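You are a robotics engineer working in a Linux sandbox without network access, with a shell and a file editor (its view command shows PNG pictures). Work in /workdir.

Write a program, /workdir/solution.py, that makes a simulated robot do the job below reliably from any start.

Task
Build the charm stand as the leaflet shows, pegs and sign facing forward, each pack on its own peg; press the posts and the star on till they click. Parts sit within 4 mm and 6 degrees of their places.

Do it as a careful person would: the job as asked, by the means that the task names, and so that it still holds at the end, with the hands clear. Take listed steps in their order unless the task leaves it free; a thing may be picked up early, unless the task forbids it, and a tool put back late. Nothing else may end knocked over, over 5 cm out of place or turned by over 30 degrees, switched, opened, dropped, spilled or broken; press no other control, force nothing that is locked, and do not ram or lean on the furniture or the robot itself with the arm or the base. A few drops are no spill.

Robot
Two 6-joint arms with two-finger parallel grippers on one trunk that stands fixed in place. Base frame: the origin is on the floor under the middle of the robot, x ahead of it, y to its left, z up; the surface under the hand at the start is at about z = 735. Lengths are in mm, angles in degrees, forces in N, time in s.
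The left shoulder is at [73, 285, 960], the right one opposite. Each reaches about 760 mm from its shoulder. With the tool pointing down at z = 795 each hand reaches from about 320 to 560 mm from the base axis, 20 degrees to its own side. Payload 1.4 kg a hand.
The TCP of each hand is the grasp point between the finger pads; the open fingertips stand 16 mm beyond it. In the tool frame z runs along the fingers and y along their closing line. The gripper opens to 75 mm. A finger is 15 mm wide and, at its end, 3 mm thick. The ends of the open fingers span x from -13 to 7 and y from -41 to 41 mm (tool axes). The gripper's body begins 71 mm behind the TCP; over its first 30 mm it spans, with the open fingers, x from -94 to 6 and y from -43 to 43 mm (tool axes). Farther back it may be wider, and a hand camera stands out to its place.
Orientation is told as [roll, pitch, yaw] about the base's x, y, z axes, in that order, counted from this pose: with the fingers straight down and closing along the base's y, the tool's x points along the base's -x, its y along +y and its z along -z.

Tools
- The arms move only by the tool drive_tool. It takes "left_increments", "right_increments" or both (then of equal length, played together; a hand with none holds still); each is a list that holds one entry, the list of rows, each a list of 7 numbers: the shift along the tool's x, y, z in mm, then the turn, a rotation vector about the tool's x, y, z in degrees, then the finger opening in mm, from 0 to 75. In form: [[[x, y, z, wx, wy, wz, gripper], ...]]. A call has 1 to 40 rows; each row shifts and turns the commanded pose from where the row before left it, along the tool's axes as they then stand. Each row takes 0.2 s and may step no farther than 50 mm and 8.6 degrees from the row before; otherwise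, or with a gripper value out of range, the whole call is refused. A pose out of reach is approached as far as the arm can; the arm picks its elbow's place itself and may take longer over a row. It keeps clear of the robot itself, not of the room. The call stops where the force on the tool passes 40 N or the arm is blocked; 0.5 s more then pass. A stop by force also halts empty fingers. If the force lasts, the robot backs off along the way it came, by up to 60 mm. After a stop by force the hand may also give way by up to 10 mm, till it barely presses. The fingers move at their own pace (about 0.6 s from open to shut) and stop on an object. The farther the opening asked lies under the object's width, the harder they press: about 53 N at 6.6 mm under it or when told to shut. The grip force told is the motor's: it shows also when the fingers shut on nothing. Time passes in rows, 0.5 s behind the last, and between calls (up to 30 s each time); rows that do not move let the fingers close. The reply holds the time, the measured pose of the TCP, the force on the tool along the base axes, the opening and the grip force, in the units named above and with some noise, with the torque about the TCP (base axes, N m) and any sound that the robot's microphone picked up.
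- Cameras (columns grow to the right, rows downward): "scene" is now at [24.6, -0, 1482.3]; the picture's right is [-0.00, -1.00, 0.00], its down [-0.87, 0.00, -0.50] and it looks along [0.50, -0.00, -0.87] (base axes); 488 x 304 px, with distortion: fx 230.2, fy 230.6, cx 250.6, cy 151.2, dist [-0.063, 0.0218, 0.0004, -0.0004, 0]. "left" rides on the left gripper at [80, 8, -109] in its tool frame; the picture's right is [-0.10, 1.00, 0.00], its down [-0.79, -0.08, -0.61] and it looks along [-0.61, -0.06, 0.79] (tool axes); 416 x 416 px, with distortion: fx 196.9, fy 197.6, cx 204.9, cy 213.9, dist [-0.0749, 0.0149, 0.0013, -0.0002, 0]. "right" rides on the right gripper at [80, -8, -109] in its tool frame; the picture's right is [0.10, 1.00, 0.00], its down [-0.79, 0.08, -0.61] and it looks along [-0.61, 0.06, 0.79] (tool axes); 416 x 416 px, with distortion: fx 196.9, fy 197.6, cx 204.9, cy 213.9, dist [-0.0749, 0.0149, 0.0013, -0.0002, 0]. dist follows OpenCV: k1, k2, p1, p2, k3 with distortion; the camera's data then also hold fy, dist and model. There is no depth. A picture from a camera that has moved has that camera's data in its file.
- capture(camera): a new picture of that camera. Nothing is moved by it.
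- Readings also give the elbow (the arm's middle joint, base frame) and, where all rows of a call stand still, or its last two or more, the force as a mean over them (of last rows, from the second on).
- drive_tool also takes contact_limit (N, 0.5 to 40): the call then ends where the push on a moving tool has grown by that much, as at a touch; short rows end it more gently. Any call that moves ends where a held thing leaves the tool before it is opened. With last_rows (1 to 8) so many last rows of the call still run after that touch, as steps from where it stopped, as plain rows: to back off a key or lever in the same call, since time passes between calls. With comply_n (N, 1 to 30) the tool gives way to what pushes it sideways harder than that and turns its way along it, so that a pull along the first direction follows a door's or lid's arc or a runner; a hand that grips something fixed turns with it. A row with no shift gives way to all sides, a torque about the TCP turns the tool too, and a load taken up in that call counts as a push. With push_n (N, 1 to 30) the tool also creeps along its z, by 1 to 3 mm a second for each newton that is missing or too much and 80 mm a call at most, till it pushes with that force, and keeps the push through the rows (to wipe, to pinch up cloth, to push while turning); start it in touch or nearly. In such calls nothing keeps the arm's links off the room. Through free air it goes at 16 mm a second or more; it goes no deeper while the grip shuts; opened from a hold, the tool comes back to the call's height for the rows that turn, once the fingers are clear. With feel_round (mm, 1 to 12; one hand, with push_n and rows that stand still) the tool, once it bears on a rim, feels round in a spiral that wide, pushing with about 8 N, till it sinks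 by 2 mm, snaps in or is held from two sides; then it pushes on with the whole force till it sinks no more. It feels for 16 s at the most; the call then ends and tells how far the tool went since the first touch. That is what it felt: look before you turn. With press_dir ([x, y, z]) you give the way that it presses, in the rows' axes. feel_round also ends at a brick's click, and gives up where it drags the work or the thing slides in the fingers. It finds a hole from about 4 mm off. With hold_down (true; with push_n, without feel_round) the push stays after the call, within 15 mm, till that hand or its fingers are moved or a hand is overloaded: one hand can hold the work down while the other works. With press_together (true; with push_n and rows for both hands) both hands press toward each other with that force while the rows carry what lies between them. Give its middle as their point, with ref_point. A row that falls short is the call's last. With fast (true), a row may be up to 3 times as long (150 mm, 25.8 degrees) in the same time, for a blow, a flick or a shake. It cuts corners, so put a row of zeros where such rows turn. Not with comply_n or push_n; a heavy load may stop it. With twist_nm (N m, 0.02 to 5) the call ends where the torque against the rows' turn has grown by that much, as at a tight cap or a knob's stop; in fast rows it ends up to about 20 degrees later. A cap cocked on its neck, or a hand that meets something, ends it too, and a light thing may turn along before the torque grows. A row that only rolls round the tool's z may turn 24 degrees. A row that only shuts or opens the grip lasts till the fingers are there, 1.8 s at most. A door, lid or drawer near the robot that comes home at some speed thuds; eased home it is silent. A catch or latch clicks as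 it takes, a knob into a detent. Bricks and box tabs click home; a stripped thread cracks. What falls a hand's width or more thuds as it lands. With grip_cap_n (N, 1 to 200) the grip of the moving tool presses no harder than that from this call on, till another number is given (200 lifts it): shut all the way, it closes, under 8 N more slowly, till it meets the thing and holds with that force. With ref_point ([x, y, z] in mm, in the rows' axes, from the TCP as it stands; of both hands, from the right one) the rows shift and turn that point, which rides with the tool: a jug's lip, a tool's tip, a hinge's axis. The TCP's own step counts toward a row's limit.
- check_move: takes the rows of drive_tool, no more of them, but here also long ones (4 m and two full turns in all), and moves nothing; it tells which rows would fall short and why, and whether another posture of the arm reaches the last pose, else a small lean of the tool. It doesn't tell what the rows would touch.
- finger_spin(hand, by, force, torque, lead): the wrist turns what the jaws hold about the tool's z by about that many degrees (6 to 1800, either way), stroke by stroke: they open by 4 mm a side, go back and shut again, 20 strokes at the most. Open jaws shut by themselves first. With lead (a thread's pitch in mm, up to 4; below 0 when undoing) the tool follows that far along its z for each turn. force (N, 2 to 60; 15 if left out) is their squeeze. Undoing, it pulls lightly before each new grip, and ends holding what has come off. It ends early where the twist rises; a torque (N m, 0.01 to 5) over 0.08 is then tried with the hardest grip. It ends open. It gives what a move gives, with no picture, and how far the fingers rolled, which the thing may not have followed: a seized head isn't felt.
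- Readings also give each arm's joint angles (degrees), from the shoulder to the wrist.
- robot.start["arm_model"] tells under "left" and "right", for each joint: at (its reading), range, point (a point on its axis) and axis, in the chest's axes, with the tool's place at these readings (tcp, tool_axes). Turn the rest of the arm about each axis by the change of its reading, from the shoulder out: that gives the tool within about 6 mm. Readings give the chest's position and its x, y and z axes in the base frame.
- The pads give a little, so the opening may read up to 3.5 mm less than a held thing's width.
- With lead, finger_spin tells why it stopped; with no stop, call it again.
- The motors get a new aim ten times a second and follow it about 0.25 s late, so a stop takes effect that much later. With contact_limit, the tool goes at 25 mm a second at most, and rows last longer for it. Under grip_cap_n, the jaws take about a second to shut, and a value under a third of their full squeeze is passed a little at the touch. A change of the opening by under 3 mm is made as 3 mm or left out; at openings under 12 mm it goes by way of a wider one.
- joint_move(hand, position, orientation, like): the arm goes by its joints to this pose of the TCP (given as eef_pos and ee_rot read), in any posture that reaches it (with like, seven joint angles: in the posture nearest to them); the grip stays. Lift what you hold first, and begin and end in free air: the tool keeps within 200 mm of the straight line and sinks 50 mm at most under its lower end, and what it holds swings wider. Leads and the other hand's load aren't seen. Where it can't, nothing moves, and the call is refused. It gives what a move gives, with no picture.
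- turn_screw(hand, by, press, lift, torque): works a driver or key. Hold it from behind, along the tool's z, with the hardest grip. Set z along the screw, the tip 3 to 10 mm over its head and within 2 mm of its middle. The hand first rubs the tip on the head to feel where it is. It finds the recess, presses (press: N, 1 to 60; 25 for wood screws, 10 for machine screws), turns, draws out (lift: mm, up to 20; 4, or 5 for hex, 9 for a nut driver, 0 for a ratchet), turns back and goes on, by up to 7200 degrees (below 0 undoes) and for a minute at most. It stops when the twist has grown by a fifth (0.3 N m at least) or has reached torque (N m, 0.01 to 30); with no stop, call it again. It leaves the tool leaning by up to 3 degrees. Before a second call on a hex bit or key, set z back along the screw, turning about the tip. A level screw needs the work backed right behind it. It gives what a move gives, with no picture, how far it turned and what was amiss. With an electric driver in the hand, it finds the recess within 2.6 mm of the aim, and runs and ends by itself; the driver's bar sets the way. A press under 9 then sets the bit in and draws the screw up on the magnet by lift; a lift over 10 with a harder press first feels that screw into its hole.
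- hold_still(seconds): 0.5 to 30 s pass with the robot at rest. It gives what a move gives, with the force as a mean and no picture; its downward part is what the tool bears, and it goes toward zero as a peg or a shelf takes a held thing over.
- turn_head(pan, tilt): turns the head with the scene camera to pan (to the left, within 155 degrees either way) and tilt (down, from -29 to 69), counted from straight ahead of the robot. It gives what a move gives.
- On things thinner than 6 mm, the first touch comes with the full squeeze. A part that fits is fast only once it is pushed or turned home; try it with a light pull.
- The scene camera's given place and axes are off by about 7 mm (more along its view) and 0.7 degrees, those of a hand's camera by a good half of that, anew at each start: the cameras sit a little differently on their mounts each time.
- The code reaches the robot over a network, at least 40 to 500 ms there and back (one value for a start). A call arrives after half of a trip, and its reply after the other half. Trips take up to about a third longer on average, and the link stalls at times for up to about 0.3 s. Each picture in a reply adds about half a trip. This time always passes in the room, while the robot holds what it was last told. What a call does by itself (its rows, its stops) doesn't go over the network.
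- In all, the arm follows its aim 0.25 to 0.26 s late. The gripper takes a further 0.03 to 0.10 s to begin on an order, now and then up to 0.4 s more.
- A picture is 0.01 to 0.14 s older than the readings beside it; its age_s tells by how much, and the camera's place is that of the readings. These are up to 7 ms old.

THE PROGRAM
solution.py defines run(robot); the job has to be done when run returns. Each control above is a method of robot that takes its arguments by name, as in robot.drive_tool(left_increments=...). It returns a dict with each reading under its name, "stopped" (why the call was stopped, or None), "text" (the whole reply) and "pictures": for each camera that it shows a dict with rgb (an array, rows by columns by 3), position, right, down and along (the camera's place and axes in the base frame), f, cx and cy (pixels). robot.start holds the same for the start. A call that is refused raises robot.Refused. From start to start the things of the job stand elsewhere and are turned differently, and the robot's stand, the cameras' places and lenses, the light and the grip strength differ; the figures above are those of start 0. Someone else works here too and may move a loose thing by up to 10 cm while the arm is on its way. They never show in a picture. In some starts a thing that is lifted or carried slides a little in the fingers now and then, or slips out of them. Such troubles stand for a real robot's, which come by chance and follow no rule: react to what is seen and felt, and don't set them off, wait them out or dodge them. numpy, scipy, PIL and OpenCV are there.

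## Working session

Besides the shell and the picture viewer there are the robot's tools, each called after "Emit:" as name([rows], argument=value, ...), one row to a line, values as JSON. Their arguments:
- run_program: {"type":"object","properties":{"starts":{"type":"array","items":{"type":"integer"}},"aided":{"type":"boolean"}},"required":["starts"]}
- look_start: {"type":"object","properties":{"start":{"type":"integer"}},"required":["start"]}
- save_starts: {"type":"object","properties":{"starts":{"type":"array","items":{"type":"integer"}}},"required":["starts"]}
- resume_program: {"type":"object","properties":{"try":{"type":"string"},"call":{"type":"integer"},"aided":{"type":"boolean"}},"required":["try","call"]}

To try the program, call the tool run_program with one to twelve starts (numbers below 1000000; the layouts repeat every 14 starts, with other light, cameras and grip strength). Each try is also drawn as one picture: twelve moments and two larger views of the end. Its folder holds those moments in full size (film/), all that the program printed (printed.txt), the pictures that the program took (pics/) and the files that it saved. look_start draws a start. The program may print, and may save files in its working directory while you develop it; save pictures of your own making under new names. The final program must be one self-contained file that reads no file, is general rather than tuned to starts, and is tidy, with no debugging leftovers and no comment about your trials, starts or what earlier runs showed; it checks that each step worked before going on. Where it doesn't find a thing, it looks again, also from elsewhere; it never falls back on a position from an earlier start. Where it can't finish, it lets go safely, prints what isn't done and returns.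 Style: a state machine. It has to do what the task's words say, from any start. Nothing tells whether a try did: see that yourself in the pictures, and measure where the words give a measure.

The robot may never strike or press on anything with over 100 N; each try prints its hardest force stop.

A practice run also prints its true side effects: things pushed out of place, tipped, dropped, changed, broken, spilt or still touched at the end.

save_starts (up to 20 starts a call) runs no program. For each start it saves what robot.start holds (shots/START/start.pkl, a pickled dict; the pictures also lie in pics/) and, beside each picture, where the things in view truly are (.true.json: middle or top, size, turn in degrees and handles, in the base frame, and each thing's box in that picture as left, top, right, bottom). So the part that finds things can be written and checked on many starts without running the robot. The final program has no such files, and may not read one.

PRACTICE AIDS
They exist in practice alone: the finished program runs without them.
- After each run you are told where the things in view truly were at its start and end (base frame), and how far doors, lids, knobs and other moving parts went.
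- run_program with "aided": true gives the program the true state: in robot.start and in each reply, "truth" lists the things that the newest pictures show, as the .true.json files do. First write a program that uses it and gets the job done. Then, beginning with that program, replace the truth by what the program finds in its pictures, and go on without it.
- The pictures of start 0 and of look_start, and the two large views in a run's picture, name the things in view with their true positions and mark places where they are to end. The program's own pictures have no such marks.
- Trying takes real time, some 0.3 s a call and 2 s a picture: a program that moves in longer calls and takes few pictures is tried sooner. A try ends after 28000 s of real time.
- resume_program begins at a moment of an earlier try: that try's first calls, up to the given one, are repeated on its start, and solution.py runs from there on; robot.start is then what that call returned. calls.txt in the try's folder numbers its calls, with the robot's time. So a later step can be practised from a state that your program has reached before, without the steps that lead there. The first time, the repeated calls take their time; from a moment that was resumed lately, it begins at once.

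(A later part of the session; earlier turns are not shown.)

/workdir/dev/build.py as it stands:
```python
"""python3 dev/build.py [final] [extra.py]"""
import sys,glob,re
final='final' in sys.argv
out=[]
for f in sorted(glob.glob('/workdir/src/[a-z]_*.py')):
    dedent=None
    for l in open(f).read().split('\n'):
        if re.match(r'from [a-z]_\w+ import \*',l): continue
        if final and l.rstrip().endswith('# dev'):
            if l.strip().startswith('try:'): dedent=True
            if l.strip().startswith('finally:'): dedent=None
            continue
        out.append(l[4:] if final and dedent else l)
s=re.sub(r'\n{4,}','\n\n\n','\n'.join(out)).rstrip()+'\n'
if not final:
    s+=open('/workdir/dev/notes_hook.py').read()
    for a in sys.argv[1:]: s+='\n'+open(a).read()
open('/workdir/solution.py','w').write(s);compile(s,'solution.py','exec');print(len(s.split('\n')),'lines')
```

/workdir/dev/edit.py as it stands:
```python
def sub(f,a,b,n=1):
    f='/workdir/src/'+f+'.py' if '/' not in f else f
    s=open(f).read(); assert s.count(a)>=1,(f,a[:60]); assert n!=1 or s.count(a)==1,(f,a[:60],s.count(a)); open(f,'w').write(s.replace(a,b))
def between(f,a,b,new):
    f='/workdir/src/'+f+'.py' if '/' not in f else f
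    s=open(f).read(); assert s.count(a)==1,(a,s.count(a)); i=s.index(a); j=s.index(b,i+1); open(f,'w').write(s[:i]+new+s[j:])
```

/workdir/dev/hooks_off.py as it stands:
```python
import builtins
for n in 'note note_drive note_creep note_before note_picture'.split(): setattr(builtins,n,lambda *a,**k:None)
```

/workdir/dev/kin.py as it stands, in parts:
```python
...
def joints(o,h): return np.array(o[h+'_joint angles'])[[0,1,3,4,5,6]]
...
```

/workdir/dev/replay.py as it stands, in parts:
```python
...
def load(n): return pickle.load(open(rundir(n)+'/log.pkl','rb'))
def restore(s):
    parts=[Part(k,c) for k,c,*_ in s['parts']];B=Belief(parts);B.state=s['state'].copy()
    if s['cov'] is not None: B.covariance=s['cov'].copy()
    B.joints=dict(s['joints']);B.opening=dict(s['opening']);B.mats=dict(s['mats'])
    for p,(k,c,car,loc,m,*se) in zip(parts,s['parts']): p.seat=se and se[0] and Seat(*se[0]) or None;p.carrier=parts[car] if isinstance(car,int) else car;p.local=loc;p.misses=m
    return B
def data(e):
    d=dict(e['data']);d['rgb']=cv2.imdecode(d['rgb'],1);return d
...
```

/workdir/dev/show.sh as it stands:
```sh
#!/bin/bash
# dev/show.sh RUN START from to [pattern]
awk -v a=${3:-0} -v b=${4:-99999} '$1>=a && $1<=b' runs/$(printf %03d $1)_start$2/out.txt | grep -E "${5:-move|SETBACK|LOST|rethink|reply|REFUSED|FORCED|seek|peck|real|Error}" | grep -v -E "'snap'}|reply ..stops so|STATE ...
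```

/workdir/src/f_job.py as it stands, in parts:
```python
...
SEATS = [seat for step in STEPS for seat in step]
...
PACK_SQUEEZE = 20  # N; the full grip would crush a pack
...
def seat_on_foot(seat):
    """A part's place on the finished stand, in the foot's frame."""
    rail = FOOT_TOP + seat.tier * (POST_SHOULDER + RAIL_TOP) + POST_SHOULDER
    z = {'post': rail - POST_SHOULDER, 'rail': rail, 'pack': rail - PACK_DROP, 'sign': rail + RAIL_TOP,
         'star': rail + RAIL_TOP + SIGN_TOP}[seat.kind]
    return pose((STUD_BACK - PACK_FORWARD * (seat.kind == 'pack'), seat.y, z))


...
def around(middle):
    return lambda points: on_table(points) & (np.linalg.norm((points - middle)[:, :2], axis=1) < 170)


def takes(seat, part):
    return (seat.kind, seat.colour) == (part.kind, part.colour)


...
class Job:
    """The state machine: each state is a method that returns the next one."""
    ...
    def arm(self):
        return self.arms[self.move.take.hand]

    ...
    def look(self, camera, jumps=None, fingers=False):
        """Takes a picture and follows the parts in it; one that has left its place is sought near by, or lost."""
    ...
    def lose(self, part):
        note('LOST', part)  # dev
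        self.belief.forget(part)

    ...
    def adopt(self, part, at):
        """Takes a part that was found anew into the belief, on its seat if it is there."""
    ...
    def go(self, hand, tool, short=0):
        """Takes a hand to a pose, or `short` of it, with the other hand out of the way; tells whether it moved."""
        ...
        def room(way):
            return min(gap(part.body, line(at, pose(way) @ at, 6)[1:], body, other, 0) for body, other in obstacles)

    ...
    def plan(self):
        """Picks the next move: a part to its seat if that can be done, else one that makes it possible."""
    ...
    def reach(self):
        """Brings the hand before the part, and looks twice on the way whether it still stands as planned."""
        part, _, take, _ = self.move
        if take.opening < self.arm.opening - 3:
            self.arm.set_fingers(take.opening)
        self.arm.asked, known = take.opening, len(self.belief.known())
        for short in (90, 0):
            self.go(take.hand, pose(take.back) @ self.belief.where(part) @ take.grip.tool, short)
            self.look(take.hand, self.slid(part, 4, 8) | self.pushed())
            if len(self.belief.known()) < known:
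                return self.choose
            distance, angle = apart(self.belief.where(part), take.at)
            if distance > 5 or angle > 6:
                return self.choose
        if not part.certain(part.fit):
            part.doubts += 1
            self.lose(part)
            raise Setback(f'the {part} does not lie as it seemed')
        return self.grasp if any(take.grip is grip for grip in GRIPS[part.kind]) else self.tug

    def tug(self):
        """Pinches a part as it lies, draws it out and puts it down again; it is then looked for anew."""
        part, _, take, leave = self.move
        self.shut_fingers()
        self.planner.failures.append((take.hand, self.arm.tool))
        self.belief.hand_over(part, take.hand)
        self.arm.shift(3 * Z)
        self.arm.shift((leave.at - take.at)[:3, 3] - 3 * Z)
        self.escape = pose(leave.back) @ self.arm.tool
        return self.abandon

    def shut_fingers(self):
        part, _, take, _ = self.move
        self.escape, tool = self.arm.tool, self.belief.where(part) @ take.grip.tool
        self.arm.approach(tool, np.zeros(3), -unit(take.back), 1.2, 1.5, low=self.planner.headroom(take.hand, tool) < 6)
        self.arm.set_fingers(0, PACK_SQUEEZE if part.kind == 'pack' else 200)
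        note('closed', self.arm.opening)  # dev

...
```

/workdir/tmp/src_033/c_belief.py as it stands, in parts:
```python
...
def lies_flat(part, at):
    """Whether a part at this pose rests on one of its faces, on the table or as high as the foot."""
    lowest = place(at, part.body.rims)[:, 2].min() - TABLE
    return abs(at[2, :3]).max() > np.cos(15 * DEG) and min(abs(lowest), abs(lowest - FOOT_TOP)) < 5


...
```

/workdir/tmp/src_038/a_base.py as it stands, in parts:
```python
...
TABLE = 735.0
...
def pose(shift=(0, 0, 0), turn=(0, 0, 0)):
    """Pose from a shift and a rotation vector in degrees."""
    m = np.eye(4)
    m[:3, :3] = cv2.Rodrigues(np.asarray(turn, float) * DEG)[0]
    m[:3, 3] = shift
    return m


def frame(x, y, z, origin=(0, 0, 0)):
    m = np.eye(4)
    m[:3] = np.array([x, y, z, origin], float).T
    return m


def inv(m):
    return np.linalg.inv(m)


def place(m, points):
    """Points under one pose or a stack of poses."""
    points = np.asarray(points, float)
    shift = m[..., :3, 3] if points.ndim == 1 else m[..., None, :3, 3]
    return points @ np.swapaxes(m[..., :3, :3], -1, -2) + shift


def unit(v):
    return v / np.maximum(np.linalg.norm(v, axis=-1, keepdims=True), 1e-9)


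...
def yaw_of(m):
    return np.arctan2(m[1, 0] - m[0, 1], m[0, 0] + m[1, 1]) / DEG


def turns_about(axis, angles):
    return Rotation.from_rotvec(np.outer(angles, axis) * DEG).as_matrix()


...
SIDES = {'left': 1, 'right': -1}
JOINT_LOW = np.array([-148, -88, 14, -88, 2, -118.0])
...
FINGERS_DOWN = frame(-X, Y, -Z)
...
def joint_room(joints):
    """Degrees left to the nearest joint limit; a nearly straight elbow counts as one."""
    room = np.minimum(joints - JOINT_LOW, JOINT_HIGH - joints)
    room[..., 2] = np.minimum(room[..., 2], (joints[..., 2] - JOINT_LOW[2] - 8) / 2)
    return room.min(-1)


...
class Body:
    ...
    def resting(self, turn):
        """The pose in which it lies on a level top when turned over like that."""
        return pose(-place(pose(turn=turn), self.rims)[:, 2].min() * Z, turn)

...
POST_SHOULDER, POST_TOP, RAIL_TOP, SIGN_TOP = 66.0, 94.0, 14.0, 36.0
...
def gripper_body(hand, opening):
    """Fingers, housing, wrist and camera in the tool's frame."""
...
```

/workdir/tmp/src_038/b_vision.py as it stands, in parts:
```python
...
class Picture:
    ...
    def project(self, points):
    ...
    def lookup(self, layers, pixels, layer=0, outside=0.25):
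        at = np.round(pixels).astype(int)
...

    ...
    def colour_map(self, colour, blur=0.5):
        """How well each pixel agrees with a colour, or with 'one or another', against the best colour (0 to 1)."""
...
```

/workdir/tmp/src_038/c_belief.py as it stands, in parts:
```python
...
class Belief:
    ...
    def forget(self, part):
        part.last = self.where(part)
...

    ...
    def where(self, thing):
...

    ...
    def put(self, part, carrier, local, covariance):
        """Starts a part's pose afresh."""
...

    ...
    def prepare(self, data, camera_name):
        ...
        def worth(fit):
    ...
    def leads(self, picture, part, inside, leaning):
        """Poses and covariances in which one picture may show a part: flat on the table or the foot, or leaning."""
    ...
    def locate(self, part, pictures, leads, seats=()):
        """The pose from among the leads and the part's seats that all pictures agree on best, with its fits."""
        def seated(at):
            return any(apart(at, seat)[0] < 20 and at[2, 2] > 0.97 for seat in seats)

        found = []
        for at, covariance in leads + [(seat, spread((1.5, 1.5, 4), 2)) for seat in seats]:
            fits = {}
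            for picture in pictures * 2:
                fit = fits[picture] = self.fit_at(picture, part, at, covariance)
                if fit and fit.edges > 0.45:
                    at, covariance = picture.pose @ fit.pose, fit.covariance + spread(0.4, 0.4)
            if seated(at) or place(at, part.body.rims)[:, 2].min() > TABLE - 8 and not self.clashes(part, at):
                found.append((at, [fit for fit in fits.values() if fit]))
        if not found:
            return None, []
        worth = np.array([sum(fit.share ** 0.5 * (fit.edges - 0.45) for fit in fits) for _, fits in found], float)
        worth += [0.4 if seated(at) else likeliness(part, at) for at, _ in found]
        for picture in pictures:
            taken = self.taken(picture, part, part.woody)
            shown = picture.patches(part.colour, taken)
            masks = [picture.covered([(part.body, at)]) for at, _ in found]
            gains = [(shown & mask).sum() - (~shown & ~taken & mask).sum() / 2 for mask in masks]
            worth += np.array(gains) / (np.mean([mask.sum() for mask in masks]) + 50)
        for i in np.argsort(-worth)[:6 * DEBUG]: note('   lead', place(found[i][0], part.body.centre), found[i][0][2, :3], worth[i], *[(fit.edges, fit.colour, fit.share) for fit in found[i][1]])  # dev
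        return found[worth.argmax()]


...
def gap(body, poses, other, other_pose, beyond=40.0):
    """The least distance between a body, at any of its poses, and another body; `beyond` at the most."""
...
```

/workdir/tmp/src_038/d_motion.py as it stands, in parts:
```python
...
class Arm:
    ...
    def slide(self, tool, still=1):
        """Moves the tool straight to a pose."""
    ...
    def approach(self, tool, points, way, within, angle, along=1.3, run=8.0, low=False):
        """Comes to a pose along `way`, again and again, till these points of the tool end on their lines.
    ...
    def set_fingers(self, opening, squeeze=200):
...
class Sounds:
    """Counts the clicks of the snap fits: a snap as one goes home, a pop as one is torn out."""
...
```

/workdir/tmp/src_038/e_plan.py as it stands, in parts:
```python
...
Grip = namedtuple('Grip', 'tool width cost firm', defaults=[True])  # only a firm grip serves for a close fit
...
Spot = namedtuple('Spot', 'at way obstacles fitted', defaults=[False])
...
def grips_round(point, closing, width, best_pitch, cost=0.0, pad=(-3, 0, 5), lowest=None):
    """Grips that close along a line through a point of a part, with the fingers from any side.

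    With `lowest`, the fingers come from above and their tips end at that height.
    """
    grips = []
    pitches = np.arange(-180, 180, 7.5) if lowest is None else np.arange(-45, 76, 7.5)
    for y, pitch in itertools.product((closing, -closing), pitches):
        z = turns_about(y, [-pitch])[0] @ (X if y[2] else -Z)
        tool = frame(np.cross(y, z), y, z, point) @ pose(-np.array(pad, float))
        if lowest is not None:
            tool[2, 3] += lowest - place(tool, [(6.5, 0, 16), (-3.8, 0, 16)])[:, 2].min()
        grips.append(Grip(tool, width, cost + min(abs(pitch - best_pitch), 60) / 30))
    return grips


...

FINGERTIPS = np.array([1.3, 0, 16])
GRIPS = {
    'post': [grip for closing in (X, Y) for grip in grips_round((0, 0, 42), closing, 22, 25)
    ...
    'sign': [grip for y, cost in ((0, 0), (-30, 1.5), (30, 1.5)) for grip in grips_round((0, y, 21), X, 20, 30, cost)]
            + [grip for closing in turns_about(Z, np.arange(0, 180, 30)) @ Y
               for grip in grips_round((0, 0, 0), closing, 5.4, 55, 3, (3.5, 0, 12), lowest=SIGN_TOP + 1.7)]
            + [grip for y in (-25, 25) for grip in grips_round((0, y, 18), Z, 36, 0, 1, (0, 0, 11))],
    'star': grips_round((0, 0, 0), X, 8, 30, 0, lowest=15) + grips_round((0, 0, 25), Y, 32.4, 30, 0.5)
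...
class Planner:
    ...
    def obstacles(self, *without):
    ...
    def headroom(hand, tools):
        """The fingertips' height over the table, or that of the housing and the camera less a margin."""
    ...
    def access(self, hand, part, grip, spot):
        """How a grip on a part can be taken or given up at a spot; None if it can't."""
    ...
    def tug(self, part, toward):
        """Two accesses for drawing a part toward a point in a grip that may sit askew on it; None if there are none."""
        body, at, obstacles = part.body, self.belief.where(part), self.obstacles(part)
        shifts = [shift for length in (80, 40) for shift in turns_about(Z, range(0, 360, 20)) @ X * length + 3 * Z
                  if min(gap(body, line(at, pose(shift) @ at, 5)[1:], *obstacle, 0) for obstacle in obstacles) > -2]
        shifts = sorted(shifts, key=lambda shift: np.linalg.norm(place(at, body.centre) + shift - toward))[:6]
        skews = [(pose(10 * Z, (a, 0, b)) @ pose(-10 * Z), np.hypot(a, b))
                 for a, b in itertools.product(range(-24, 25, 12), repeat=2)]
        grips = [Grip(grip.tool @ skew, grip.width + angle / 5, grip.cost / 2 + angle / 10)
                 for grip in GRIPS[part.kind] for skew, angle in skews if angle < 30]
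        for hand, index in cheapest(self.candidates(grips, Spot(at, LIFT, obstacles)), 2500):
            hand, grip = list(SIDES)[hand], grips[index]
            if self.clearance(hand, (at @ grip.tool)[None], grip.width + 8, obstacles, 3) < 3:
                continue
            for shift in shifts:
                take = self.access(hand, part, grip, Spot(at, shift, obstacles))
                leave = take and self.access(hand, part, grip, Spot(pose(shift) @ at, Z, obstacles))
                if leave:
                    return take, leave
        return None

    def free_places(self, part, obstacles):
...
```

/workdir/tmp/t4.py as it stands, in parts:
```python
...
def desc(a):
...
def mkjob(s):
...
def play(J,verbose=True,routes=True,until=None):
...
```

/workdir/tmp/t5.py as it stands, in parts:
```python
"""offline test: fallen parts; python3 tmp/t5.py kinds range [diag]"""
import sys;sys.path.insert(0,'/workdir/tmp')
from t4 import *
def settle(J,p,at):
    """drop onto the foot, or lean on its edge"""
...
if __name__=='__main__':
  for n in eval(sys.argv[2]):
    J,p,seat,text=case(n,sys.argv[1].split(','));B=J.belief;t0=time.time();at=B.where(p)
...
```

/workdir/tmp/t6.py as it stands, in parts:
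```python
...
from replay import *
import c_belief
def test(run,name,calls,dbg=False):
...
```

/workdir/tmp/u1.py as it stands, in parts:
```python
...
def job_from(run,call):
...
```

```bash
cd /workdir && cat > tmp/e39.py <<'E'
import sys;sys.path.insert(0,'dev')
from edit import *
sub('e_plan','''            tool[2, 3] += lowest - place(tool, [(6.5, 0, 16), (-3.8, 0, 16)])[:, 2].min()
        grips.append(Grip(tool, width, cost + min(abs(pitch - best_pitch), 60) / 30))
    return grips
''','''            tool[2, 3] += lowest - place(tool, TIP_CORNERS)[:, 2].min()
        grips.append(Grip(tool, width, cost + min(abs(pitch - best_pitch), 60) / 30))
    return grips


def stud_grips(root, width, cost):
    """Grips from above on a short stud, with the lowest part of the fingertips next to its root."""
    grips = []
    for yaw, pitch in itertools.product(range(0, 360, 30), np.arange(-45, 76, 7.5)):
        touch = FINGERTIPS + np.clip(pitch / 10, -5.1, 5.2) * X
        tool = pose(turn=yaw * Z) @ pose(turn=-pitch * Y) @ FINGERS_DOWN @ pose(-touch)
        tool[2, 3] += root + 1.2 - place(tool, TIP_CORNERS)[:, 2].min()
        grips.append(Grip(tool, width, cost + min(abs(pitch - 55), 60) / 30))
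    return grips
''')
sub('e_plan','''FINGERTIPS = np.array([1.3, 0, 16])
''','''FINGERTIPS, TIP_CORNERS = np.array([1.3, 0, 16]), np.array([(6.5, 0, 16), (-3.8, 0, 16)])
''')
sub('e_plan','''            + [grip for closing in turns_about(Z, np.arange(0, 180, 30)) @ Y
               for grip in grips_round((0, 0, 0), closing, 5.4, 55, 3, (3.5, 0, 12), lowest=SIGN_TOP + 1.7)]
''','''            + stud_grips(SIGN_TOP, 5.4, 3)
''')
sub('c_belief','''        return found[worth.argmax()]
''','''        at, fits = found[worth.argmax()]
        return stud_outward(at, pictures) if part.kind == 'sign' and abs(at[2, 2]) < 0.5 else at, fits


def stud_outward(at, pictures):
    """A sign that lies on its face has much the same outline either way round; its wooden stud tells which it is."""
    def wood(at):
        studs = [place(inv(picture.pose) @ at, np.outer(SIGN_TOP + np.arange(2, 7), Z)) for picture in pictures]
        return sum(picture.lookup(picture.colour_map('wood'), picture.project(stud), outside=0).mean()
                   for picture, stud in zip(pictures, studs))

    return max((at, at @ pose(SIGN_TOP * Z, 180 * X)), key=lambda at: round(wood(at), 1))
''')
E
cp -r src tmp/src_038b; python3 tmp/e39.py; cat tmp/t4.py; cat tmp/t6.py | head -40
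```

```text
"""offline planner test on the true layouts"""
import sys;sys.path[:0]=['/workdir/src','/workdir/dev']
import hooks_off
from f_job import *
import pickle,time,vis0,kin,json
np.set_printoptions(precision=0,suppress=True,linewidth=170)
def layout(s):
    seen={}
    for k in range(s,34,14):
        for c in ['scene','left','right']:
            for t in json.load(open(f'/workdir/shots/{k}/pics/000_{c}.true.json'))['things']: seen[t['name'],tuple(t['centre'])]=t
    out=[]
    for o in vis0.truth_objs([seen[k] for k in sorted(seen)]):
        if not any(np.linalg.norm(o[1][:3,3]-p[1][:3,3])<5 for p in out): out.append(o)
    return out
def desc(a):
    t=a.at@a.grip.tool;r=kin.to_rpy(t[:3,:3]);return '%s w%d p%d y%d c%.1f'%(a.hand[0],a.grip.width,-r[1],r[2],a.cost)
class R:
    def __init__(s,k): s.start=pickle.load(open(f'/workdir/shots/{k}/start.pkl','rb'))
def mkjob(s):
    J=Job(R(s));B=J.belief
    for h in SIDES: B.read(h,inverse(h,PARKED[h])[0],75)
    for k,M,n in layout(s):
        p=[p for p in J.parts if p.local is None and p.kind==k and (k!='pack' or p.colour in n)]
        if p: B.put(p[0],None,M,np.eye(6))
    return J
def play(J,verbose=True,routes=True,until=None):
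    B=J.belief;out=[]
    while J.plan()==J.reach:
        p,seat,take,leave=J.move;h=take.hand
        if not any(take.grip is g for g in GRIPS[p.kind]):
            out.append('DRAG %s %s'%(desc(take),(leave.at-take.at)[:2,3]));at=pose(-3*Z)@leave.at
            import t5
            at2=pose((TABLE-place(at,p.body.rims)[:,2].min())*Z)@at
            if lies_flat(p,at): at2=t5.settle(J,p,at2)[0]
            B.put(p,None,at if at2 is None else at2,np.eye(6))
            if until and until(J): break
            continue
        try:
            if routes:
                B.read(other_hand(h),inverse(other_hand(h),PARKED[other_hand(h)])[0],75)
                J.planner.route(h,pose(take.back)@take.at@take.grip.tool,take.opening)
                t=pose(J.spot_of(p).way)@take.at@take.grip.tool;B.read(h,B.joints_for(h,t)[0],take.grip.width);B.put(p,h,inv(take.grip.tool),np.eye(6))
                J.planner.route(h,J.tool_for(J.way(p.kind) if seat else LIFT),take.grip.width)
                B.read(h,B.joints_for(h,pose(leave.back)@leave.at@take.grip.tool)[0],leave.opening)
        except Setback as e:
            out.append('NOROUTE %s %s %s %s>%s'%(p,p.carrier,seat and describe(seat),desc(take),desc(leave)))
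            if 'dbg' in sys.argv: pickle.dump((B.joints,),open('tmp/nr.pkl','wb'));raise
        if seat:
            B.put(p,J.foot,seat_on_foot(seat),np.eye(6));p.seat=seat
            if verbose or take.cost+leave.cost>6: out.append('%s %s>%s'%(str(p).split()[0],desc(take),desc(leave).split()[-1]))
        else:
            out.append('RELAY %s@%d %s>%s %d c%.1f'%(p,len(J.built),desc(take),leave.at[:2,3],yaw_of(leave.at),leave.cost));B.put(p,None,leave.at,np.eye(6));J.within_reach.add(p)
        if until and until(J): break
    return out
if __name__=='__main__':
  for s in eval(sys.argv[1]):
    J=mkjob(s);t0=time.time()
    if J.foot.local is None: print(s,'no foot');continue
    out=play(J,'v' in sys.argv)
    print(s,'%.0fs'%(time.time()-t0),'built',len(J.built),'missing',[str(p) for p in J.missing()],' | '.join(out),flush=True)
"""offline locate: run:start colour/kind calls"""
import sys,time;sys.path.insert(0,'dev')
from replay import *
import c_belief
def test(run,name,calls,dbg=False):
    L={e['call']:e for e in load(run) if e['kind']=='pic'}
    pics=[];leads=[];ims=[]
    for c in calls:
        B=restore(L[c]['after']);d=data(L[c]);pic=B.prepare(d,L[c]['camera']);pic.rgb=d['rgb'];pics.append(pic)
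    T=[t for c in calls for t in L[c]['truth'] if name in t['name']][-1];tc=np.array(T['centre'])
    cand=[p for p in B.parts if name in str(p)]
    part=next((p for p in cand if p.local is None),None) or min(cand,key=lambda p:np.linalg.norm(B.middle(p)-tc))
    if part.local is not None: B.forget(part)
    for i,pic in enumerate(pics):
        t=time.time();leads+=[l for r in (False,True) for l in B.leads(pic,part,lambda p:np.linalg.norm((p-tc)[:,:2],axis=1)<170,r)];t1=time.time()
        if dbg and i==len(pics)-1:
            c_belief.DEBUG=True;c_belief.note=lambda *a:print(*[np.round(x,2) if not isinstance(x,str) else x for x in a])
        at,fits=B.locate(part,pics[:i+1],leads);c_belief.DEBUG=False
        print(run,name,calls[i],len(leads),'%.1f+%.1fs'%(t1-t,time.time()-t1),at is not None and (place(at,part.body.centre)-tc,round(np.degrees(np.arccos(at[2,2]))),T['tilt']),' '.join('%d/%d/%d'%(f.edges*100,f.colour*100,f.share*100) for f in fits))
    if at is None: return []
    for pic in pics:
        k=3;im=cv2.resize(np.ascontiguousarray(pic.rgb[:,:,::-1]),None,fx=k,fy=k,interpolation=cv2.INTER_CUBIC)
        seen=inv(pic.pose)@at;m=visible_marks(pic,part.body,seen,B.others(pic,[part],part.body,seen),2)
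        for u in pic.project(place(seen,m.points)):
            x,y=np.round((u+.5)*k-.5).astype(int);im[y:y+2,x:x+2]=(0,255,0)
        x,y=(pic.project(place(seen,part.body.centre))*k).astype(int);im=cv2.copyMakeBorder(im,120,120,120,120,0)[max(y,0):y+240,max(x,0):x+240]
        ims.append(im if pic.camera=='scene' else im[::-1,::-1])
    return ims
if __name__=='__main__':
    ims=[]
    for a in eval(sys.argv[1]): ims+=test(*a)
    sheet(ims,6)
```

```bash
cd /workdir && cat > tmp/w3.py <<'E'
import sys,time;sys.path[:0]=['dev','tmp']
from u1 import *
from t4 import desc
for calls in ([574,576],[592,594],[599,601],[615,617],[622,624]):
    L={e['call']:e for e in load('38:158') if e['kind']=='pic'}
    pics=[];leads=[]
    for c in calls:
        B=restore(L[c]['after']);pics.append(B.prepare(data(L[c]),L[c]['camera']))
    part=[p for p in B.parts if p.kind=='sign'][0]
    for i,pic in enumerate(pics):
        leads+=B.leads(pic,part,around(np.array([600,230,745])),False)
        at,fits=B.locate(part,pics[:i+1],leads)
        print(calls[i],place(at,part.body.centre),at[:3,2])
    J=job_from('38:158',calls[1]);p=[p for p in J.parts if p.kind=='sign'][0];p.fallen=True;J.mends=Counter();J.sounds=Sounds()
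    J.adopt(p,at);t=time.time();r=J.plan()
    print('  plan',r.__name__,r==J.reach and (desc(J.move.take),desc(J.move.leave),J.move.leave.at[:3,3]),'%.0fs'%(time.time()-t))
E
python3 tmp/w3.py 2>&1 | cut -c1-200
```

```text
574 [565. 239. 745.] [-1.  0.  0.]
576 [565. 239. 745.] [-1.  0.  0.]
  plan reach ('r w8 p29 y48 c0.0', 'r w8 p29 y49 c0.0', array([600., -45., 735.])) 2s
592 [600. 235. 744.] [-1.  0.  0.]
594 [601. 236. 744.] [-1.  0.  0.]
  plan reach ('r w8 p29 y48 c0.0', 'r w8 p29 y49 c0.0', array([600., -45., 735.])) 2s
599 [601. 235. 745.] [-1.  0.  0.]
601 [600. 236. 745.] [-1.  0.  0.]
  plan reach ('r w8 p29 y48 c0.0', 'r w8 p29 y49 c0.0', array([600., -45., 735.])) 1s
615 [637. 231. 745.] [-1.  0. -0.]
617 [638. 233. 744.] [-1.  0.  0.]
  plan reach ('r w8 p29 y48 c0.0', 'r w8 p29 y49 c0.0', array([600., -45., 735.])) 1s
622 [638. 231. 745.] [-1.  0. -0.]
624 [637. 233. 744.] [-1.  0.  0.]
  plan reach ('r w8 p29 y48 c0.0', 'r w8 p29 y49 c0.0', array([600., -45., 735.])) 2s
```

```bash
cd /workdir && cat > tmp/w4.py <<'E'
"""toppled sign near where it stood: python3 tmp/w4.py layouts"""
import sys;sys.path.insert(0,'/workdir/tmp')
from t4 import *
import t5
for s in eval(sys.argv[1]):
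  for side,dx in ((-1,-35),(1,35),(-1,35)):
    J=mkjob(s);B=J.belief
    for seat in SEATS[:-2]:
        p=next(p for p in J.parts if p.loose and takes(seat,p));B.put(p,J.foot,seat_on_foot(seat),np.eye(6));p.seat=seat
    J.within_reach|=set(J.parts);seat=SEATS[-2]
    p=next(p for p in J.parts if p.kind=='sign');old=B.where(p)
    rest=p.body.resting(90*side*Y)
    at=old@pose(dx*X)@pose(-place(rest,p.body.centre)*(1,1,0))@rest
    if any(gap(p.body,at,b,a)<0 for b,a in J.planner.obstacles(p)): print(s,side,dx,'clash');continue
    B.forget(p);p.fallen=True;J.adopt(p,at);t0=time.time()
    out=play(J,True,True,lambda J:seat in J.built or J.moves>7)
    print(s,side,dx,place(at,p.body.centre)[:2],'%.0f'%yaw_of(old),'OK ' if seat in J.built else 'BAD','%.0fs'%(time.time()-t0),' | '.join(o.replace('RELAY sign@12','>') for o in out),flush=True)
E
(timeout 560 python3 tmp/w4.py "range(0,7)" > tmp/w4a.txt 2>&1 & timeout 560 python3 tmp/w4.py "range(7,14)" > tmp/w4b.txt 2>&1; wait); cat tmp/w4a.txt tmp/w4b.txt | cut -c1-230
```

```text
0 -1 -35 [591. 159.] -8 OK  46s > l w5 p45 y-7 c5.0>[240. 165.] 0 c5.0 | sign r w20 p29 y90 c0.0>c1.6
There seems to be no way to go on with the sign; looking again.
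0 1 35 [661. 149.] -8 BAD 42s 
0 -1 35 [661. 149.] -8 OK  48s > l w5 p45 y-7 c5.0>[240. 135.] 0 c5.0 | sign r w20 p29 y90 c0.0>c1.6
1 -1 -35 [550.  71.] 2 OK  92s > l w36 p-15 y92 c3.0>[420. 135.] -90 c3.0 | > l w5 p-37 y89 c3.1>[420. 135.] 80 c3.1 | sign l w20 p45 y-10 c0.5>c3.6
There seems to be no way to go on with the sign; looking again.
1 1 35 [620.  73.] 2 BAD 35s 
There seems to be no way to go on with the sign; looking again.
1 -1 35 [620.  73.] 2 BAD 38s 
2 -1 -35 [542. 263.] 6 OK  45s > l w5 p45 y6 c5.0>[570. 255.] 100 c5.0 | sign l w20 p29 y10 c0.0>c1.7
Traceback (most recent call last):
  File "/workdir/tmp/w4.py", line 16, in <module>
    out=play(J,True,True,lambda J:seat in J.built or J.moves>7)
  File "/workdir/tmp/t4.py", line 35, in play
    if lies_flat(p,at): at2=t5.settle(J,p,at2)[0]
       ^^^^^^^^^
NameError: name 'lies_flat' is not defined
7 -1 -35 [641. 312.] -24 OK  42s > l w5 p45 y-24 c5.0>[600. 345.] 119 c5.0 | sign l w20 p29 y29 c0.0>c2.6
There seems to be no way to go on with the sign; looking again.
7 1 35 [705. 284.] -24 BAD 38s 
7 -1 35 [705. 284.] -24 OK  45s > l w5 p45 y-24 c5.0>[600. 345.] 119 c5.0 | sign l w20 p29 y29 c0.0>c2.6
8 -1 -35 [599. 205.] -5 OK  48s > l w5 p45 y-5 c5.0>[360. 165.] -100 c5.0 | sign r w20 p37 y-10 c0.2>c2.5
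There seems to be no way to go on with the sign; looking again.
8 1 35 [669. 199.] -5 BAD 32s 
8 -1 35 [669. 199.] -5 OK  49s > l w5 p45 y-5 c5.0>[360. 165.] -100 c5.0 | sign r w20 p37 y-10 c0.2>c2.5
9 -1 -35 [585. 284.] -4 OK  44s > l w5 p45 y-4 c5.0>[570. 285.] 100 c5.0 | sign l w20 p29 y10 c0.0>c1.7
There seems to be no way to go on with the sign; looking again.
9 1 35 [655. 280.] -4 BAD 39s 
9 -1 35 [655. 280.] -4 OK  40s > l w5 p45 y-4 c5.0>[600. 345.] 119 c5.0 | sign l w20 p29 y29 c0.0>c1.7
10 -1 -35 [563. 112.] -4 OK  24s > l w5 p45 y-4 c5.0>[240. 135.] 0 c5.0 | sign r w20 p29 y90 c0.0>c1.6
There seems to be no way to go on with the sign; looking again.
10 1 35 [633. 108.] -4 BAD 19s 
10 -1 35 [633. 108.] -4 OK  26s > l w5 p45 y-4 c5.0>[240. 135.] 0 c5.0 | sign r w20 p29 y90 c0.0>c1.6
11 -1 -35 [543. 134.] 2 OK  24s > l w5 p45 y2 c5.0>[240. 135.] 0 c5.0 | sign r w20 p29 y90 c0.0>c1.6
Traceback (most recent call last):
  File "/workdir/tmp/w4.py", line 16, in <module>
    out=play(J,True,True,lambda J:seat in J.built or J.moves>7)
  File "/workdir/tmp/t4.py", line 35, in play
    if lies_flat(p,at): at2=t5.settle(J,p,at2)[0]
       ^^^^^^^^^
NameError: name 'lies_flat' is not defined
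```

```bash
cd /workdir && cat > tmp/e40.py <<'E'
import sys;sys.path.insert(0,'dev')
from edit import *
sub('e_plan','''            for shift in shifts:
                take = self.access(hand, part, grip, Spot(at, shift, obstacles))
                leave = take and self.access(hand, part, grip, Spot(pose(shift) @ at, Z, obstacles))
                if leave:
                    return take, leave
        return None
''','''            if plan := self.draw(hand, part, grip, shifts):
                return plan
        plans = (self.draw(hand, part, hook, [shift for shift in shifts if unit(shift) @ side < -0.8])
                 for side, hook in hooks(body, at) for hand in SIDES)
        return min(filter(None, plans), key=lambda plan: plan[0].cost + plan[1].cost, default=None)

    def draw(self, hand, part, grip, shifts):
        """The accesses before and after the first of these shifts that a part can be given in a grip."""
        at, obstacles = self.belief.where(part), self.obstacles(part)
        for shift in shifts:
            take = self.access(hand, part, grip, Spot(at, shift, obstacles))
            leave = take and self.access(hand, part, grip, Spot(pose(shift) @ at, Z, obstacles))
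            if leave:
                return take, leave
        return None
''')
sub('e_plan','''        """Two accesses for drawing a part toward a point in a grip that may sit askew on it; None if there are none."""''',
'''        """Two accesses for drawing a part toward a point, in a grip that may sit askew or else with a hook."""''')
sub('e_plan','''FINGERTIPS, TIP_CORNERS =''','''def hooks(body, at):
    """For each side of a lying body, its direction and open fingers that reach over the body and down that side."""
    middle, width = place(at, body.centre), min(body.radius / 2, 55)
    height = max(place(at, body.rims)[:, 2].max() - 13, TABLE + 5)
    sides = [unit(axis * (way, way, 0)) for axis in at[:3, :3].T if abs(axis[2]) < 0.6 for way in (1, -1)]
    for side, pitch in itertools.product(sides, (30, 40, 50)):
        turn = frame(side, np.cross(Z, side), Z) @ pose(turn=-pitch * Y) @ FINGERS_DOWN @ pose(-TIP_CORNERS[0])
        tools = (pose((*(middle + far * side)[:2], height)) @ turn for far in itertools.count(10, 2))
        tool = next(tool for tool in tools if gap(gripper_body('left', width), tool, body, at, 4) > 3)
        yield side, Grip(inv(at) @ tool, width, pitch / 30, False)


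FINGERTIPS, TIP_CORNERS =''')
sub('f_job','''        """Pinches a part as it lies, draws it out and puts it down again; it is then looked for anew."""
        part, _, take, leave = self.move
        self.shut_fingers()
''','''        """Pinches a part as it lies, or hooks it, and draws it out; it is then looked for anew."""
        part, _, take, leave = self.move
        self.shut_fingers(0 if take.grip.firm else take.grip.width)
''')
sub('f_job','''    def shut_fingers(self):
        part, _, take, _ = self.move
        self.escape, tool = self.arm.tool, self.belief.where(part) @ take.grip.tool
        self.arm.approach(tool, np.zeros(3), -unit(take.back), 1.2, 1.5, low=self.planner.headroom(take.hand, tool) < 6)
        self.arm.set_fingers(0, PACK_SQUEEZE if part.kind == 'pack' else 200)
''','''    def shut_fingers(self, opening=0):
        part, _, take, _ = self.move
        self.escape, tool = self.arm.tool, self.belief.where(part) @ take.grip.tool
        within, low = (0.9 if take.grip.width < 6 else 1.2), self.planner.headroom(take.hand, tool) < 6
        self.arm.approach(tool, np.zeros(3), -unit(take.back), within, 1.5, low=low or take.grip.width < 6)
        self.arm.set_fingers(opening, PACK_SQUEEZE if part.kind == 'pack' else 200)
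''')
sub('/workdir/tmp/t4.py','''            if lies_flat(p,at): at2=t5.settle(J,p,at2)[0]
''','''            if abs(at[2,:3]).max()>0.99: at2=t5.settle(J,p,at2)[0]
''')
sub('/workdir/tmp/w4.py','((-1,-35),(1,35),(-1,35))','eval(sys.argv[2])')
E
python3 tmp/e40.py; grep -n "^def frame" -A8 src/a_base.py
(timeout 560 python3 tmp/w4.py "range(0,7)" "[(1,35)]" > tmp/w4a.txt 2>&1 & timeout 560 python3 tmp/w4.py "range(7,14)" "[(1,35)]" > tmp/w4b.txt 2>&1; wait); cat tmp/w4a.txt tmp/w4b.txt | cut -c1-260
```

```text
35:def frame(x, y, z, origin=(0, 0, 0)):
36-    m = np.eye(4)
37-    m[:3] = np.array([x, y, z, origin], float).T
38-    return m
39-
40-
41-def inv(m):
42-    return np.linalg.inv(m)
43-
0 1 35 [661. 149.] -8 OK  161s DRAG l w55 p50 y-8 c1.7 [-80.   0.] | DRAG l w38 p0 y93 c2.5 [-75.  27.] | > l w36 p0 y-98 c1.0>[480. 165.] 90 c1.0 | sign l w5 p-37 y90 c3.1>c5.2
1 1 35 [620.  73.] 2 OK  124s DRAG l w55 p40 y1 c1.3 [-75.  27.] | > l w36 p7 y-88 c1.3>[510. 105.] 90 c1.2 | sign l w5 p-37 y90 c3.1>c5.2
2 1 35 [612. 271.] 6 OK  119s DRAG l w41 p22 y-58 c3.6 [-80.   0.] | > l w36 p0 y-83 c1.0>[510. 255.] 119 c1.0 | sign l w5 p-37 y119 c3.1>c5.5
3 1 35 [640. 215.] 6 OK  119s DRAG l w55 p39 y6 c1.3 [-75.  27.] | > l w36 p0 y-83 c1.0>[540. 225.] 90 c1.0 | sign l w5 p-37 y90 c3.1>c5.5
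7 1 35 [705. 284.] -24 OK  125s DRAG l w55 p49 y-24 c2.6 [-75.  27.] | > l w36 p-14 y-113 c2.8>[450. 315.] 119 c1.5 | sign l w5 p-37 y119 c3.1>c5.7
8 1 35 [669. 199.] -5 OK  160s DRAG l w55 p39 y-4 c1.8 [-80.   0.] | DRAG l w38 p0 y97 c2.5 [-75.  27.] | > l w36 p0 y-95 c1.0>[480. 225.] 90 c1.0 | sign l w5 p-37 y90 c3.1>c5.5
9 1 35 [655. 280.] -4 OK  120s DRAG l w55 p40 y-4 c1.3 [-80.   0.] | > l w36 p0 y-94 c1.0>[540. 285.] 119 c1.0 | sign l w5 p-37 y119 c3.1>c5.5
10 1 35 [633. 108.] -4 OK  124s DRAG l w55 p40 y-4 c1.3 [-75.  27.] | > l w36 p7 y-94 c1.5>[540. 135.] 90 c1.2 | sign l w5 p-37 y90 c3.1>c5.2
```

```bash
cd /workdir && grep -n "JOINT_LOW" src/a_base.py | head -3; cat > tmp/e41.py <<'E'
import sys;sys.path.insert(0,'dev')
from edit import *
sub('a_base','''    room[..., 2] = np.minimum(room[..., 2], (joints[..., 2] - JOINT_LOW[2] - 8) / 2)
''','''    bent = joints[..., 2] - JOINT_LOW[2]
    room[..., 2] = np.minimum.reduce([room[..., 2], (bent - 8) / 2, bent - 16])
''')
sub('f_job','''            if distance > 5 or angle > 6:
                return self.choose
''','''            room = self.planner.room(take.hand, self.belief.where(part) @ take.grip.tool)[0]
            if distance > 5 or angle > 6 or room < -1:
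                return self.choose
''')
E
python3 tmp/e41.py; (timeout 570 python3 tmp/t4.py "range(0,7)" > tmp/t4a.txt 2>&1 & timeout 570 python3 tmp/t4.py "range(7,14)" > tmp/t4b.txt 2>&1; wait); cat tmp/t4a.txt tmp/t4b.txt | cut -c1-330
```

```text
99:JOINT_LOW = np.array([-148, -88, 14, -88, 2, -118.0])
169:    room = np.minimum(joints - JOINT_LOW, JOINT_HIGH - joints)
170:    room[..., 2] = np.minimum(room[..., 2], (joints[..., 2] - JOINT_LOW[2] - 8) / 2)
0 96s built 14 missing [] RELAY red pack@4 r w18 p22 y89 c1.2>[ 510. -360.] 0 c1.1 | RELAY yellow pack@5 r w40 p7 y-8 c1.4>[ 285. -225.] -59 c1.4 | RELAY green pack@11 r w40 p0 y4 c1.2>[ 285. -315.] -59 c1.2 | sign l w5 p52 y-7 c3.1>c5.3
1 60s built 14 missing [] RELAY yellow pack@5 r w40 p0 y4 c1.4>[ 285. -180.] -59 c1.2 | RELAY pink pack@11 r w18 p22 y-85 c1.1>[ 330. -315.] 40 c1.1
2 73s built 14 missing [] RELAY red pack@4 r w40 p7 y-2 c1.6>[285. -90.] -59 c0.9 | RELAY yellow pack@5 r w40 p7 y-6 c0.9>[ 285. -225.] -59 c0.9
3 71s built 14 missing [] RELAY star@0 l w8 p45 y-65 c0.5>[285. -90.] -59 c0.5 | RELAY yellow pack@5 r w40 p7 y8 c0.9>[ 285. -180.] -59 c0.9 | sign l w5 p37 y6 c3.6>c4.6
4 86s built 14 missing [] RELAY star@0 r w8 p37 y64 c0.2>[285.  45.] 59 c0.3 | RELAY yellow pack@5 r w18 p22 y86 c1.1>[ 465. -270.] -59 c1.1 | RELAY pink pack@11 r w40 p0 y-14 c1.2>[ 285. -225.] -59 c1.2 | sign l w5 p52 y26 c3.1>c4.5
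5 62s built 14 missing [] RELAY rail@8 l w22 p29 y-93 c0.0>[390. 225.] -20 c0.0 | sign l w5 p44 y-3 c3.3>c5.1
6 39s built 14 missing [] 
7 83s built 14 missing [] RELAY yellow pack@0 l w40 p37 y-15 c0.1>[ 330. -135.] -59 c0.1 | RELAY star@0 l w8 p37 y-64 c0.2>[330.  45.] -40 c0.2 | RELAY red pack@5 r w40 p14 y-4 c1.0>[ 330. -135.] -59 c0.7 | RELAY post@6 r w22 p22 y-7 c0.1>[ 330. -180.] 40 c0.1 | RELAY rail@8 l w22 p29 y90 c0.1>[540. 405.] 20 c0.0 | sign l w5 p52
8 56s built 14 missing [] sign l w5 p45 y-5 c3.3>c5.1
9 54s built 14 missing [] sign l w5 p52 y25 c3.1>c4.5
10 69s built 14 missing [] RELAY yellow pack@5 r w40 p0 y35 c1.2>[ 285. -180.] -59 c1.2 | sign l w5 p52 y-4 c3.1>c5.3
11 85s built 14 missing [] RELAY star@0 r w8 p29 y75 c1.3>[ 600. -135.] -40 c0.0 | RELAY green pack@10 r w40 p0 y26 c1.2>[ 285. -360.] -59 c1.2 | RELAY pink pack@11 r w18 p22 y-76 c1.1>[ 330. -315.] 40 c1.1
12 50s built 14 missing [] RELAY star@0 r w32 p30 y-14 c0.5>[555. -90.] 0 c0.5
13 52s built 14 missing [] RELAY star@0 r w32 p45 y14 c2.0>[330. -90.] -40 c1.0 | sign l w5 p37 y11 c3.6>c4.7
```

```bash
cd /workdir && cat dev/resume.py; ls dev; cat dev/x_drop.py; sed -n 566,572p runs/038_start158/calls.txt | cut -c1-150
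```

```text
"""python3 dev/resume.py RUN:START call [extra.py...] : builds a solution that goes on from that (drive) call with the logged belief"""
import sys,subprocess,pickle
sys.path.insert(0,'/workdir/dev')
from replay import load,rundir
run,call=sys.argv[1],int(sys.argv[2]);L=load(run)
e=next(e for e in L if e['kind']=='pic' and e['call']>call)
cmd={x['hand']:x['command'] for x in L if x['kind']=='drive' and x['call']<=call}
pickle.dump((e['before'],cmd),open('/workdir/tmp/resume.pkl','wb'))
open('/workdir/tmp/x_resume.py','w').write('''
def _begin(self):
    s, cmd = _pickle.load(open('/workdir/tmp/resume.pkl', 'rb')); B = self.belief; _N['calls'] = %d
    B.state, B.covariance, B.mats = s['state'].copy(), s['cov'].copy(), dict(s['mats'])
    for p, (k, c, car, loc, m, se) in zip(self.parts, s['parts']):
        p.seat = se and Seat(*se); p.carrier = self.parts[car] if isinstance(car, int) else car; p.local = loc
        p.fallen = loc is None or B.where(p)[2, 2] < 0.9
    for h, arm in self.arms.items(): arm.command = cmd[h]
    self.sounds.snaps = sum(seat.kind in SNAPPED for seat in self.built); self.sounds.pops = 0
    return self.choose
Job.begin = _begin
''' % call)
subprocess.run(['python3','/workdir/dev/build.py','/workdir/tmp/x_resume.py',*sys.argv[3:]]);print(rundir(run))
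ba0.py
base0.py
bot1.py
build.py
calib.py
edit.py
errfit.py
fit0.py
hooks_off.py
kin.py
kin0.py
lag.py
lint.py
notes_hook.py
plot.py
replay.py
resume.py
sheet.py
short.py
show.sh
stiff.py
truth.py
up.py
vis0.py
x_drop.py
# dev: lets parts fall in mid-carry, to practise the recovery
DROP = {'post': .15, 'rail': .2, 'pack': .3, 'sign': .4, 'star': .4}
_carry, _drive = Job.carry, Arm.drive
MOST_SETBACKS = 40
def carry(self):
    if not hasattr(self, 'dice'): self.dice = np.random.default_rng(int(self.robot.start['pictures']['scene']['f'] * 1000)); self.dropped = set()
    p = self.move.part
    if p not in self.dropped and self.dice.random() < DROP[p.kind]:
        self.dropped.add(p); self.arm.drop = self.dice.uniform(.1, .8)
    return _carry(self)
def drive(self, commands, still, **o):
    t = getattr(self, 'drop', None)
    if t is None or len(commands) < 4: return _drive(self, commands, still, **o)
    self.drop = None; k = max(int(t * len(commands)), 1); rows = []; last = self.command
    for i, c in enumerate(commands[:k + 3]):
        w = twist_between(last, c); last = c; rows.append([*w[:3].tolist(), *(w[3:] / DEG).tolist(), 0 if i < k else min(self.opening + 8, 75)])
    r = self.robot.drive_tool(**{self.hand + '_increments': [rows[:40]]}); self.command = last; self.read(r)
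    note('FORCED DROP', self.tool[:3, 3]); self.set_fingers(0); self.set_fingers(0)
    raise Setback('forced drop')
Job.carry, Arm.drive = carry, drive
566 1011.1 s drive_tool
567 1013.0 s drive_tool
568 1016.3 s drive_tool
569 1017.5 s drive_tool
570 1017.7 s capture
571 1023.2 s drive_tool
572 1023.3 s capture
```

```bash
cd /workdir && python3 dev/resume.py 38:158 569
```

```text
2804 lines
/workdir/runs/038_start158
```

Emit:
resume_program(try="runs/038_start158", call=569, aided=true)

```text
start 158: the program ran to its end; ended at 1422 s after 191 calls; force stops 0; side effects: none; picture: runs/039_start158/film.png
truly, at the start (base frame, mm): peg rail middle [397.0, 342.0, 742.0], turned -96.0 degrees; red bear pack middle [582.0, -201.0, 768.0], turned -92.0 degrees; yellow bear pack middle [474.0, -176.0, 768.0], turned -93.0 degrees; blue bear pack middle [544.0, -383.0, 768.0], turned -87.0 degrees; peg rail middle [507.0, 328.0, 742.0], turned -96.0 degrees; pink heart pack middle [282.0, -240.0, 768.0], turned -105.0 degrees; purple heart pack middle [384.0, -199.0, 768.0], turned -71.0 degrees; green heart pack middle [335.0, -311.0, 768.0], turned -52.0 degrees; header sign middle [595.0, 239.0, 757.0], turned -93.0 degrees; square post middle [607.0, -154.0, 782.0], turned -90.0 degrees; square post middle [540.0, -191.0, 782.0], turned -84.0 degrees; square post middle [438.0, -298.0, 782.0], turned -125.0 degrees; square post middle [563.0, -288.0, 782.0], turned -98.0 degrees; star topper middle [580.0, -4.0, 754.0], turned -115.0 degrees; stand foot middle [433.0, 0.0, 751.0], turned -90.0 degrees
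truly, at the end (base frame, mm): peg rail middle [435.0, 0.0, 906.0], turned -90.0 degrees; red bear pack middle [423.0, 66.0, 802.0], turned -90.0 degrees; yellow bear pack middle [425.0, 0.0, 802.0], turned -90.0 degrees; blue bear pack middle [426.0, -66.0, 802.0], turned -90.0 degrees; peg rail middle [434.0, 0.0, 826.0], turned -90.0 degrees; pink heart pack middle [425.0, 66.0, 882.0], turned -89.0 degrees; purple heart pack middle [425.0, 0.0, 882.0], turned -90.0 degrees; green heart pack middle [425.0, -66.0, 882.0], turned -90.0 degrees; header sign middle [455.0, 0.0, 935.0], turned -90.0 degrees; square post middle [455.0, -112.0, 880.0], turned 0.0 degrees; square post middle [455.0, -112.0, 800.0], turned 0.0 degrees; square post middle [455.0, 112.0, 800.0], turned 0.0 degrees; square post middle [455.0, 112.0, 880.0], turned 0.0 degrees; star topper middle [455.0, 0.0, 969.0], turned -90.0 degrees; paint middle [268.0, -799.0, 762.0], turned -90.0 degrees
The stand is built.
```

```bash
cd /workdir && W=170 dev/show.sh 39 158 0 9999 "move|SETB|LOST|closed|rethink" | head -20; cat > dev/x_topple.py <<'E'
# dev: tips the sign over, away from the robot, to practise the hook
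_begin2 = Job.begin
def _topple(self):
    _begin2(self)
    sign = next(p for p in self.parts if p.kind == 'sign'); arm = self.arms['left']; B = self.belief
    self.look('scene')
    at = B.where(sign)
    def tool(x, z): return at @ pose((x, 35, z)) @ pose(turn=-45 * Y) @ FINGERS_DOWN @ pose(-TIP_CORNERS[0])
    self.go('left', tool(-30, 70)); arm.set_fingers(0); self.look('left'); at = B.where(sign)
    arm.slide(tool(-25, 28)); arm.slide(tool(10, 29)); arm.slide(tool(30, 26)); arm.slide(tool(-10, 80)); arm.set_fingers(60)
    self.lose(sign); self.within_reach |= set(self.parts)
    return self.choose
Job.begin = _topple
E
grep -n "move sign" runs/038_start159/out.txt | cut -c1-200; sed -n 508,514p runs/038_start159/calls.txt
```

```text
576 move star None <R w8 at[600 -47 767] p29 y48 c0.0> <R w8 at[597 -49 767] p29 y49 c0.0>
589 closed 7.40
602 move sign None <L w5.4 at[537 242 755] p44 y-7 c5.0> <L w5.4 at[568 264 786] p-45 y100 c5.0>
612 closed 4.50
615 rethink sign None <L w5.4 at[568 295 786] p-45 y105 c5.0>
635 move sign sign1@0 <L w20 at[568 282 759] p30 y9 c0.0> <L w20 at[466 7 937] p29 y-89 c2.5>
642 closed 19.50
699 move star star1@0 <R w8 at[597 -48 767] p30 y48 c0.4> <R w8 at[467 -4 982] p30 y89 c2.1>
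708 closed 7.40
603:509 826 move sign sign1@0 <left w5.4 at[630. 205. 788.] pitch52 yaw-2 open25 back[-32.   1.  39.] c3.1> <left w5.4 at[491. -52. 966.] pitch52 yaw0 open25 back[-32.  -0.  39.] c5.5>
508 826.4 s capture
509 828.4 s capture
510 834.6 s drive_tool
511 840.1 s drive_tool
512 844.8 s drive_tool
513 844.9 s capture
514 848.1 s drive_tool
```

```bash
cd /workdir && sed -n 505,507p runs/038_start159/calls.txt; python3 dev/resume.py 38:159 507 /workdir/dev/x_topple.py
```

```text
505 822.9 s joint_move
506 824.1 s drive_tool
507 826.3 s drive_tool
2818 lines
/workdir/runs/038_start159
```

Emit:
resume_program(try="runs/038_start159", call=507, aided=true)

```text
start 159: the program ran to its end; ended at 1124 s after 135 calls; force stops 0; side effects: none; picture: runs/040_start159/film.png
truly, at the start (base frame, mm): peg rail middle [366.0, 259.0, 742.0], turned -119.0 degrees; red bear pack middle [488.0, -265.0, 768.0], turned -110.0 degrees; yellow bear pack middle [336.0, -195.0, 768.0], turned -75.0 degrees; blue bear pack middle [570.0, -293.0, 768.0], turned -118.0 degrees; peg rail middle [546.0, 230.0, 742.0], turned -93.0 degrees; pink heart pack middle [374.0, -336.0, 768.0], turned -129.0 degrees; purple heart pack middle [530.0, -379.0, 768.0], turned -86.0 degrees; green heart pack middle [443.0, -392.0, 768.0], turned -84.0 degrees; header sign middle [644.0, 207.0, 757.0], turned -93.0 degrees; square post middle [710.0, -192.0, 782.0], turned -102.0 degrees; square post middle [621.0, -282.0, 782.0], turned -52.0 degrees; square post middle [731.0, -277.0, 782.0], turned -99.0 degrees; square post middle [577.0, -401.0, 782.0], turned -63.0 degrees; star topper middle [583.0, -190.0, 754.0], turned -108.0 degrees; stand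 foot middle [483.0, -50.0, 751.0], turned -90.0 degrees; paint middle [318.0, -849.0, 762.0], turned -90.0 degrees
truly, at the end (base frame, mm): peg rail middle [484.0, -51.0, 826.0], turned -90.0 degrees; red bear pack middle [474.0, 16.0, 802.0], turned -90.0 degrees; yellow bear pack middle [474.0, -50.0, 802.0], turned -90.0 degrees; blue bear pack middle [475.0, -116.0, 802.0], turned -90.0 degrees; peg rail middle [484.0, -50.0, 906.0], turned -90.0 degrees; pink heart pack middle [474.0, 16.0, 882.0], turned -90.0 degrees; purple heart pack middle [473.0, -50.0, 882.0], turned -90.0 degrees; green heart pack middle [473.0, -116.0, 882.0], turned -90.0 degrees; header sign middle [505.0, -50.0, 935.0], turned -90.0 degrees; square post middle [505.0, 62.0, 880.0], turned 0.0 degrees; square post middle [505.0, -162.0, 800.0], turned 0.0 degrees; square post middle [505.0, -162.0, 880.0], turned 0.0 degrees; square post middle [505.0, 62.0, 800.0], turned -90.0 degrees; star topper middle [505.0, -50.0, 969.0], turned -90.0 degrees; paint middle [318.0, -849.0, 762.0], turned -90.0 degrees
The stand is built.
```

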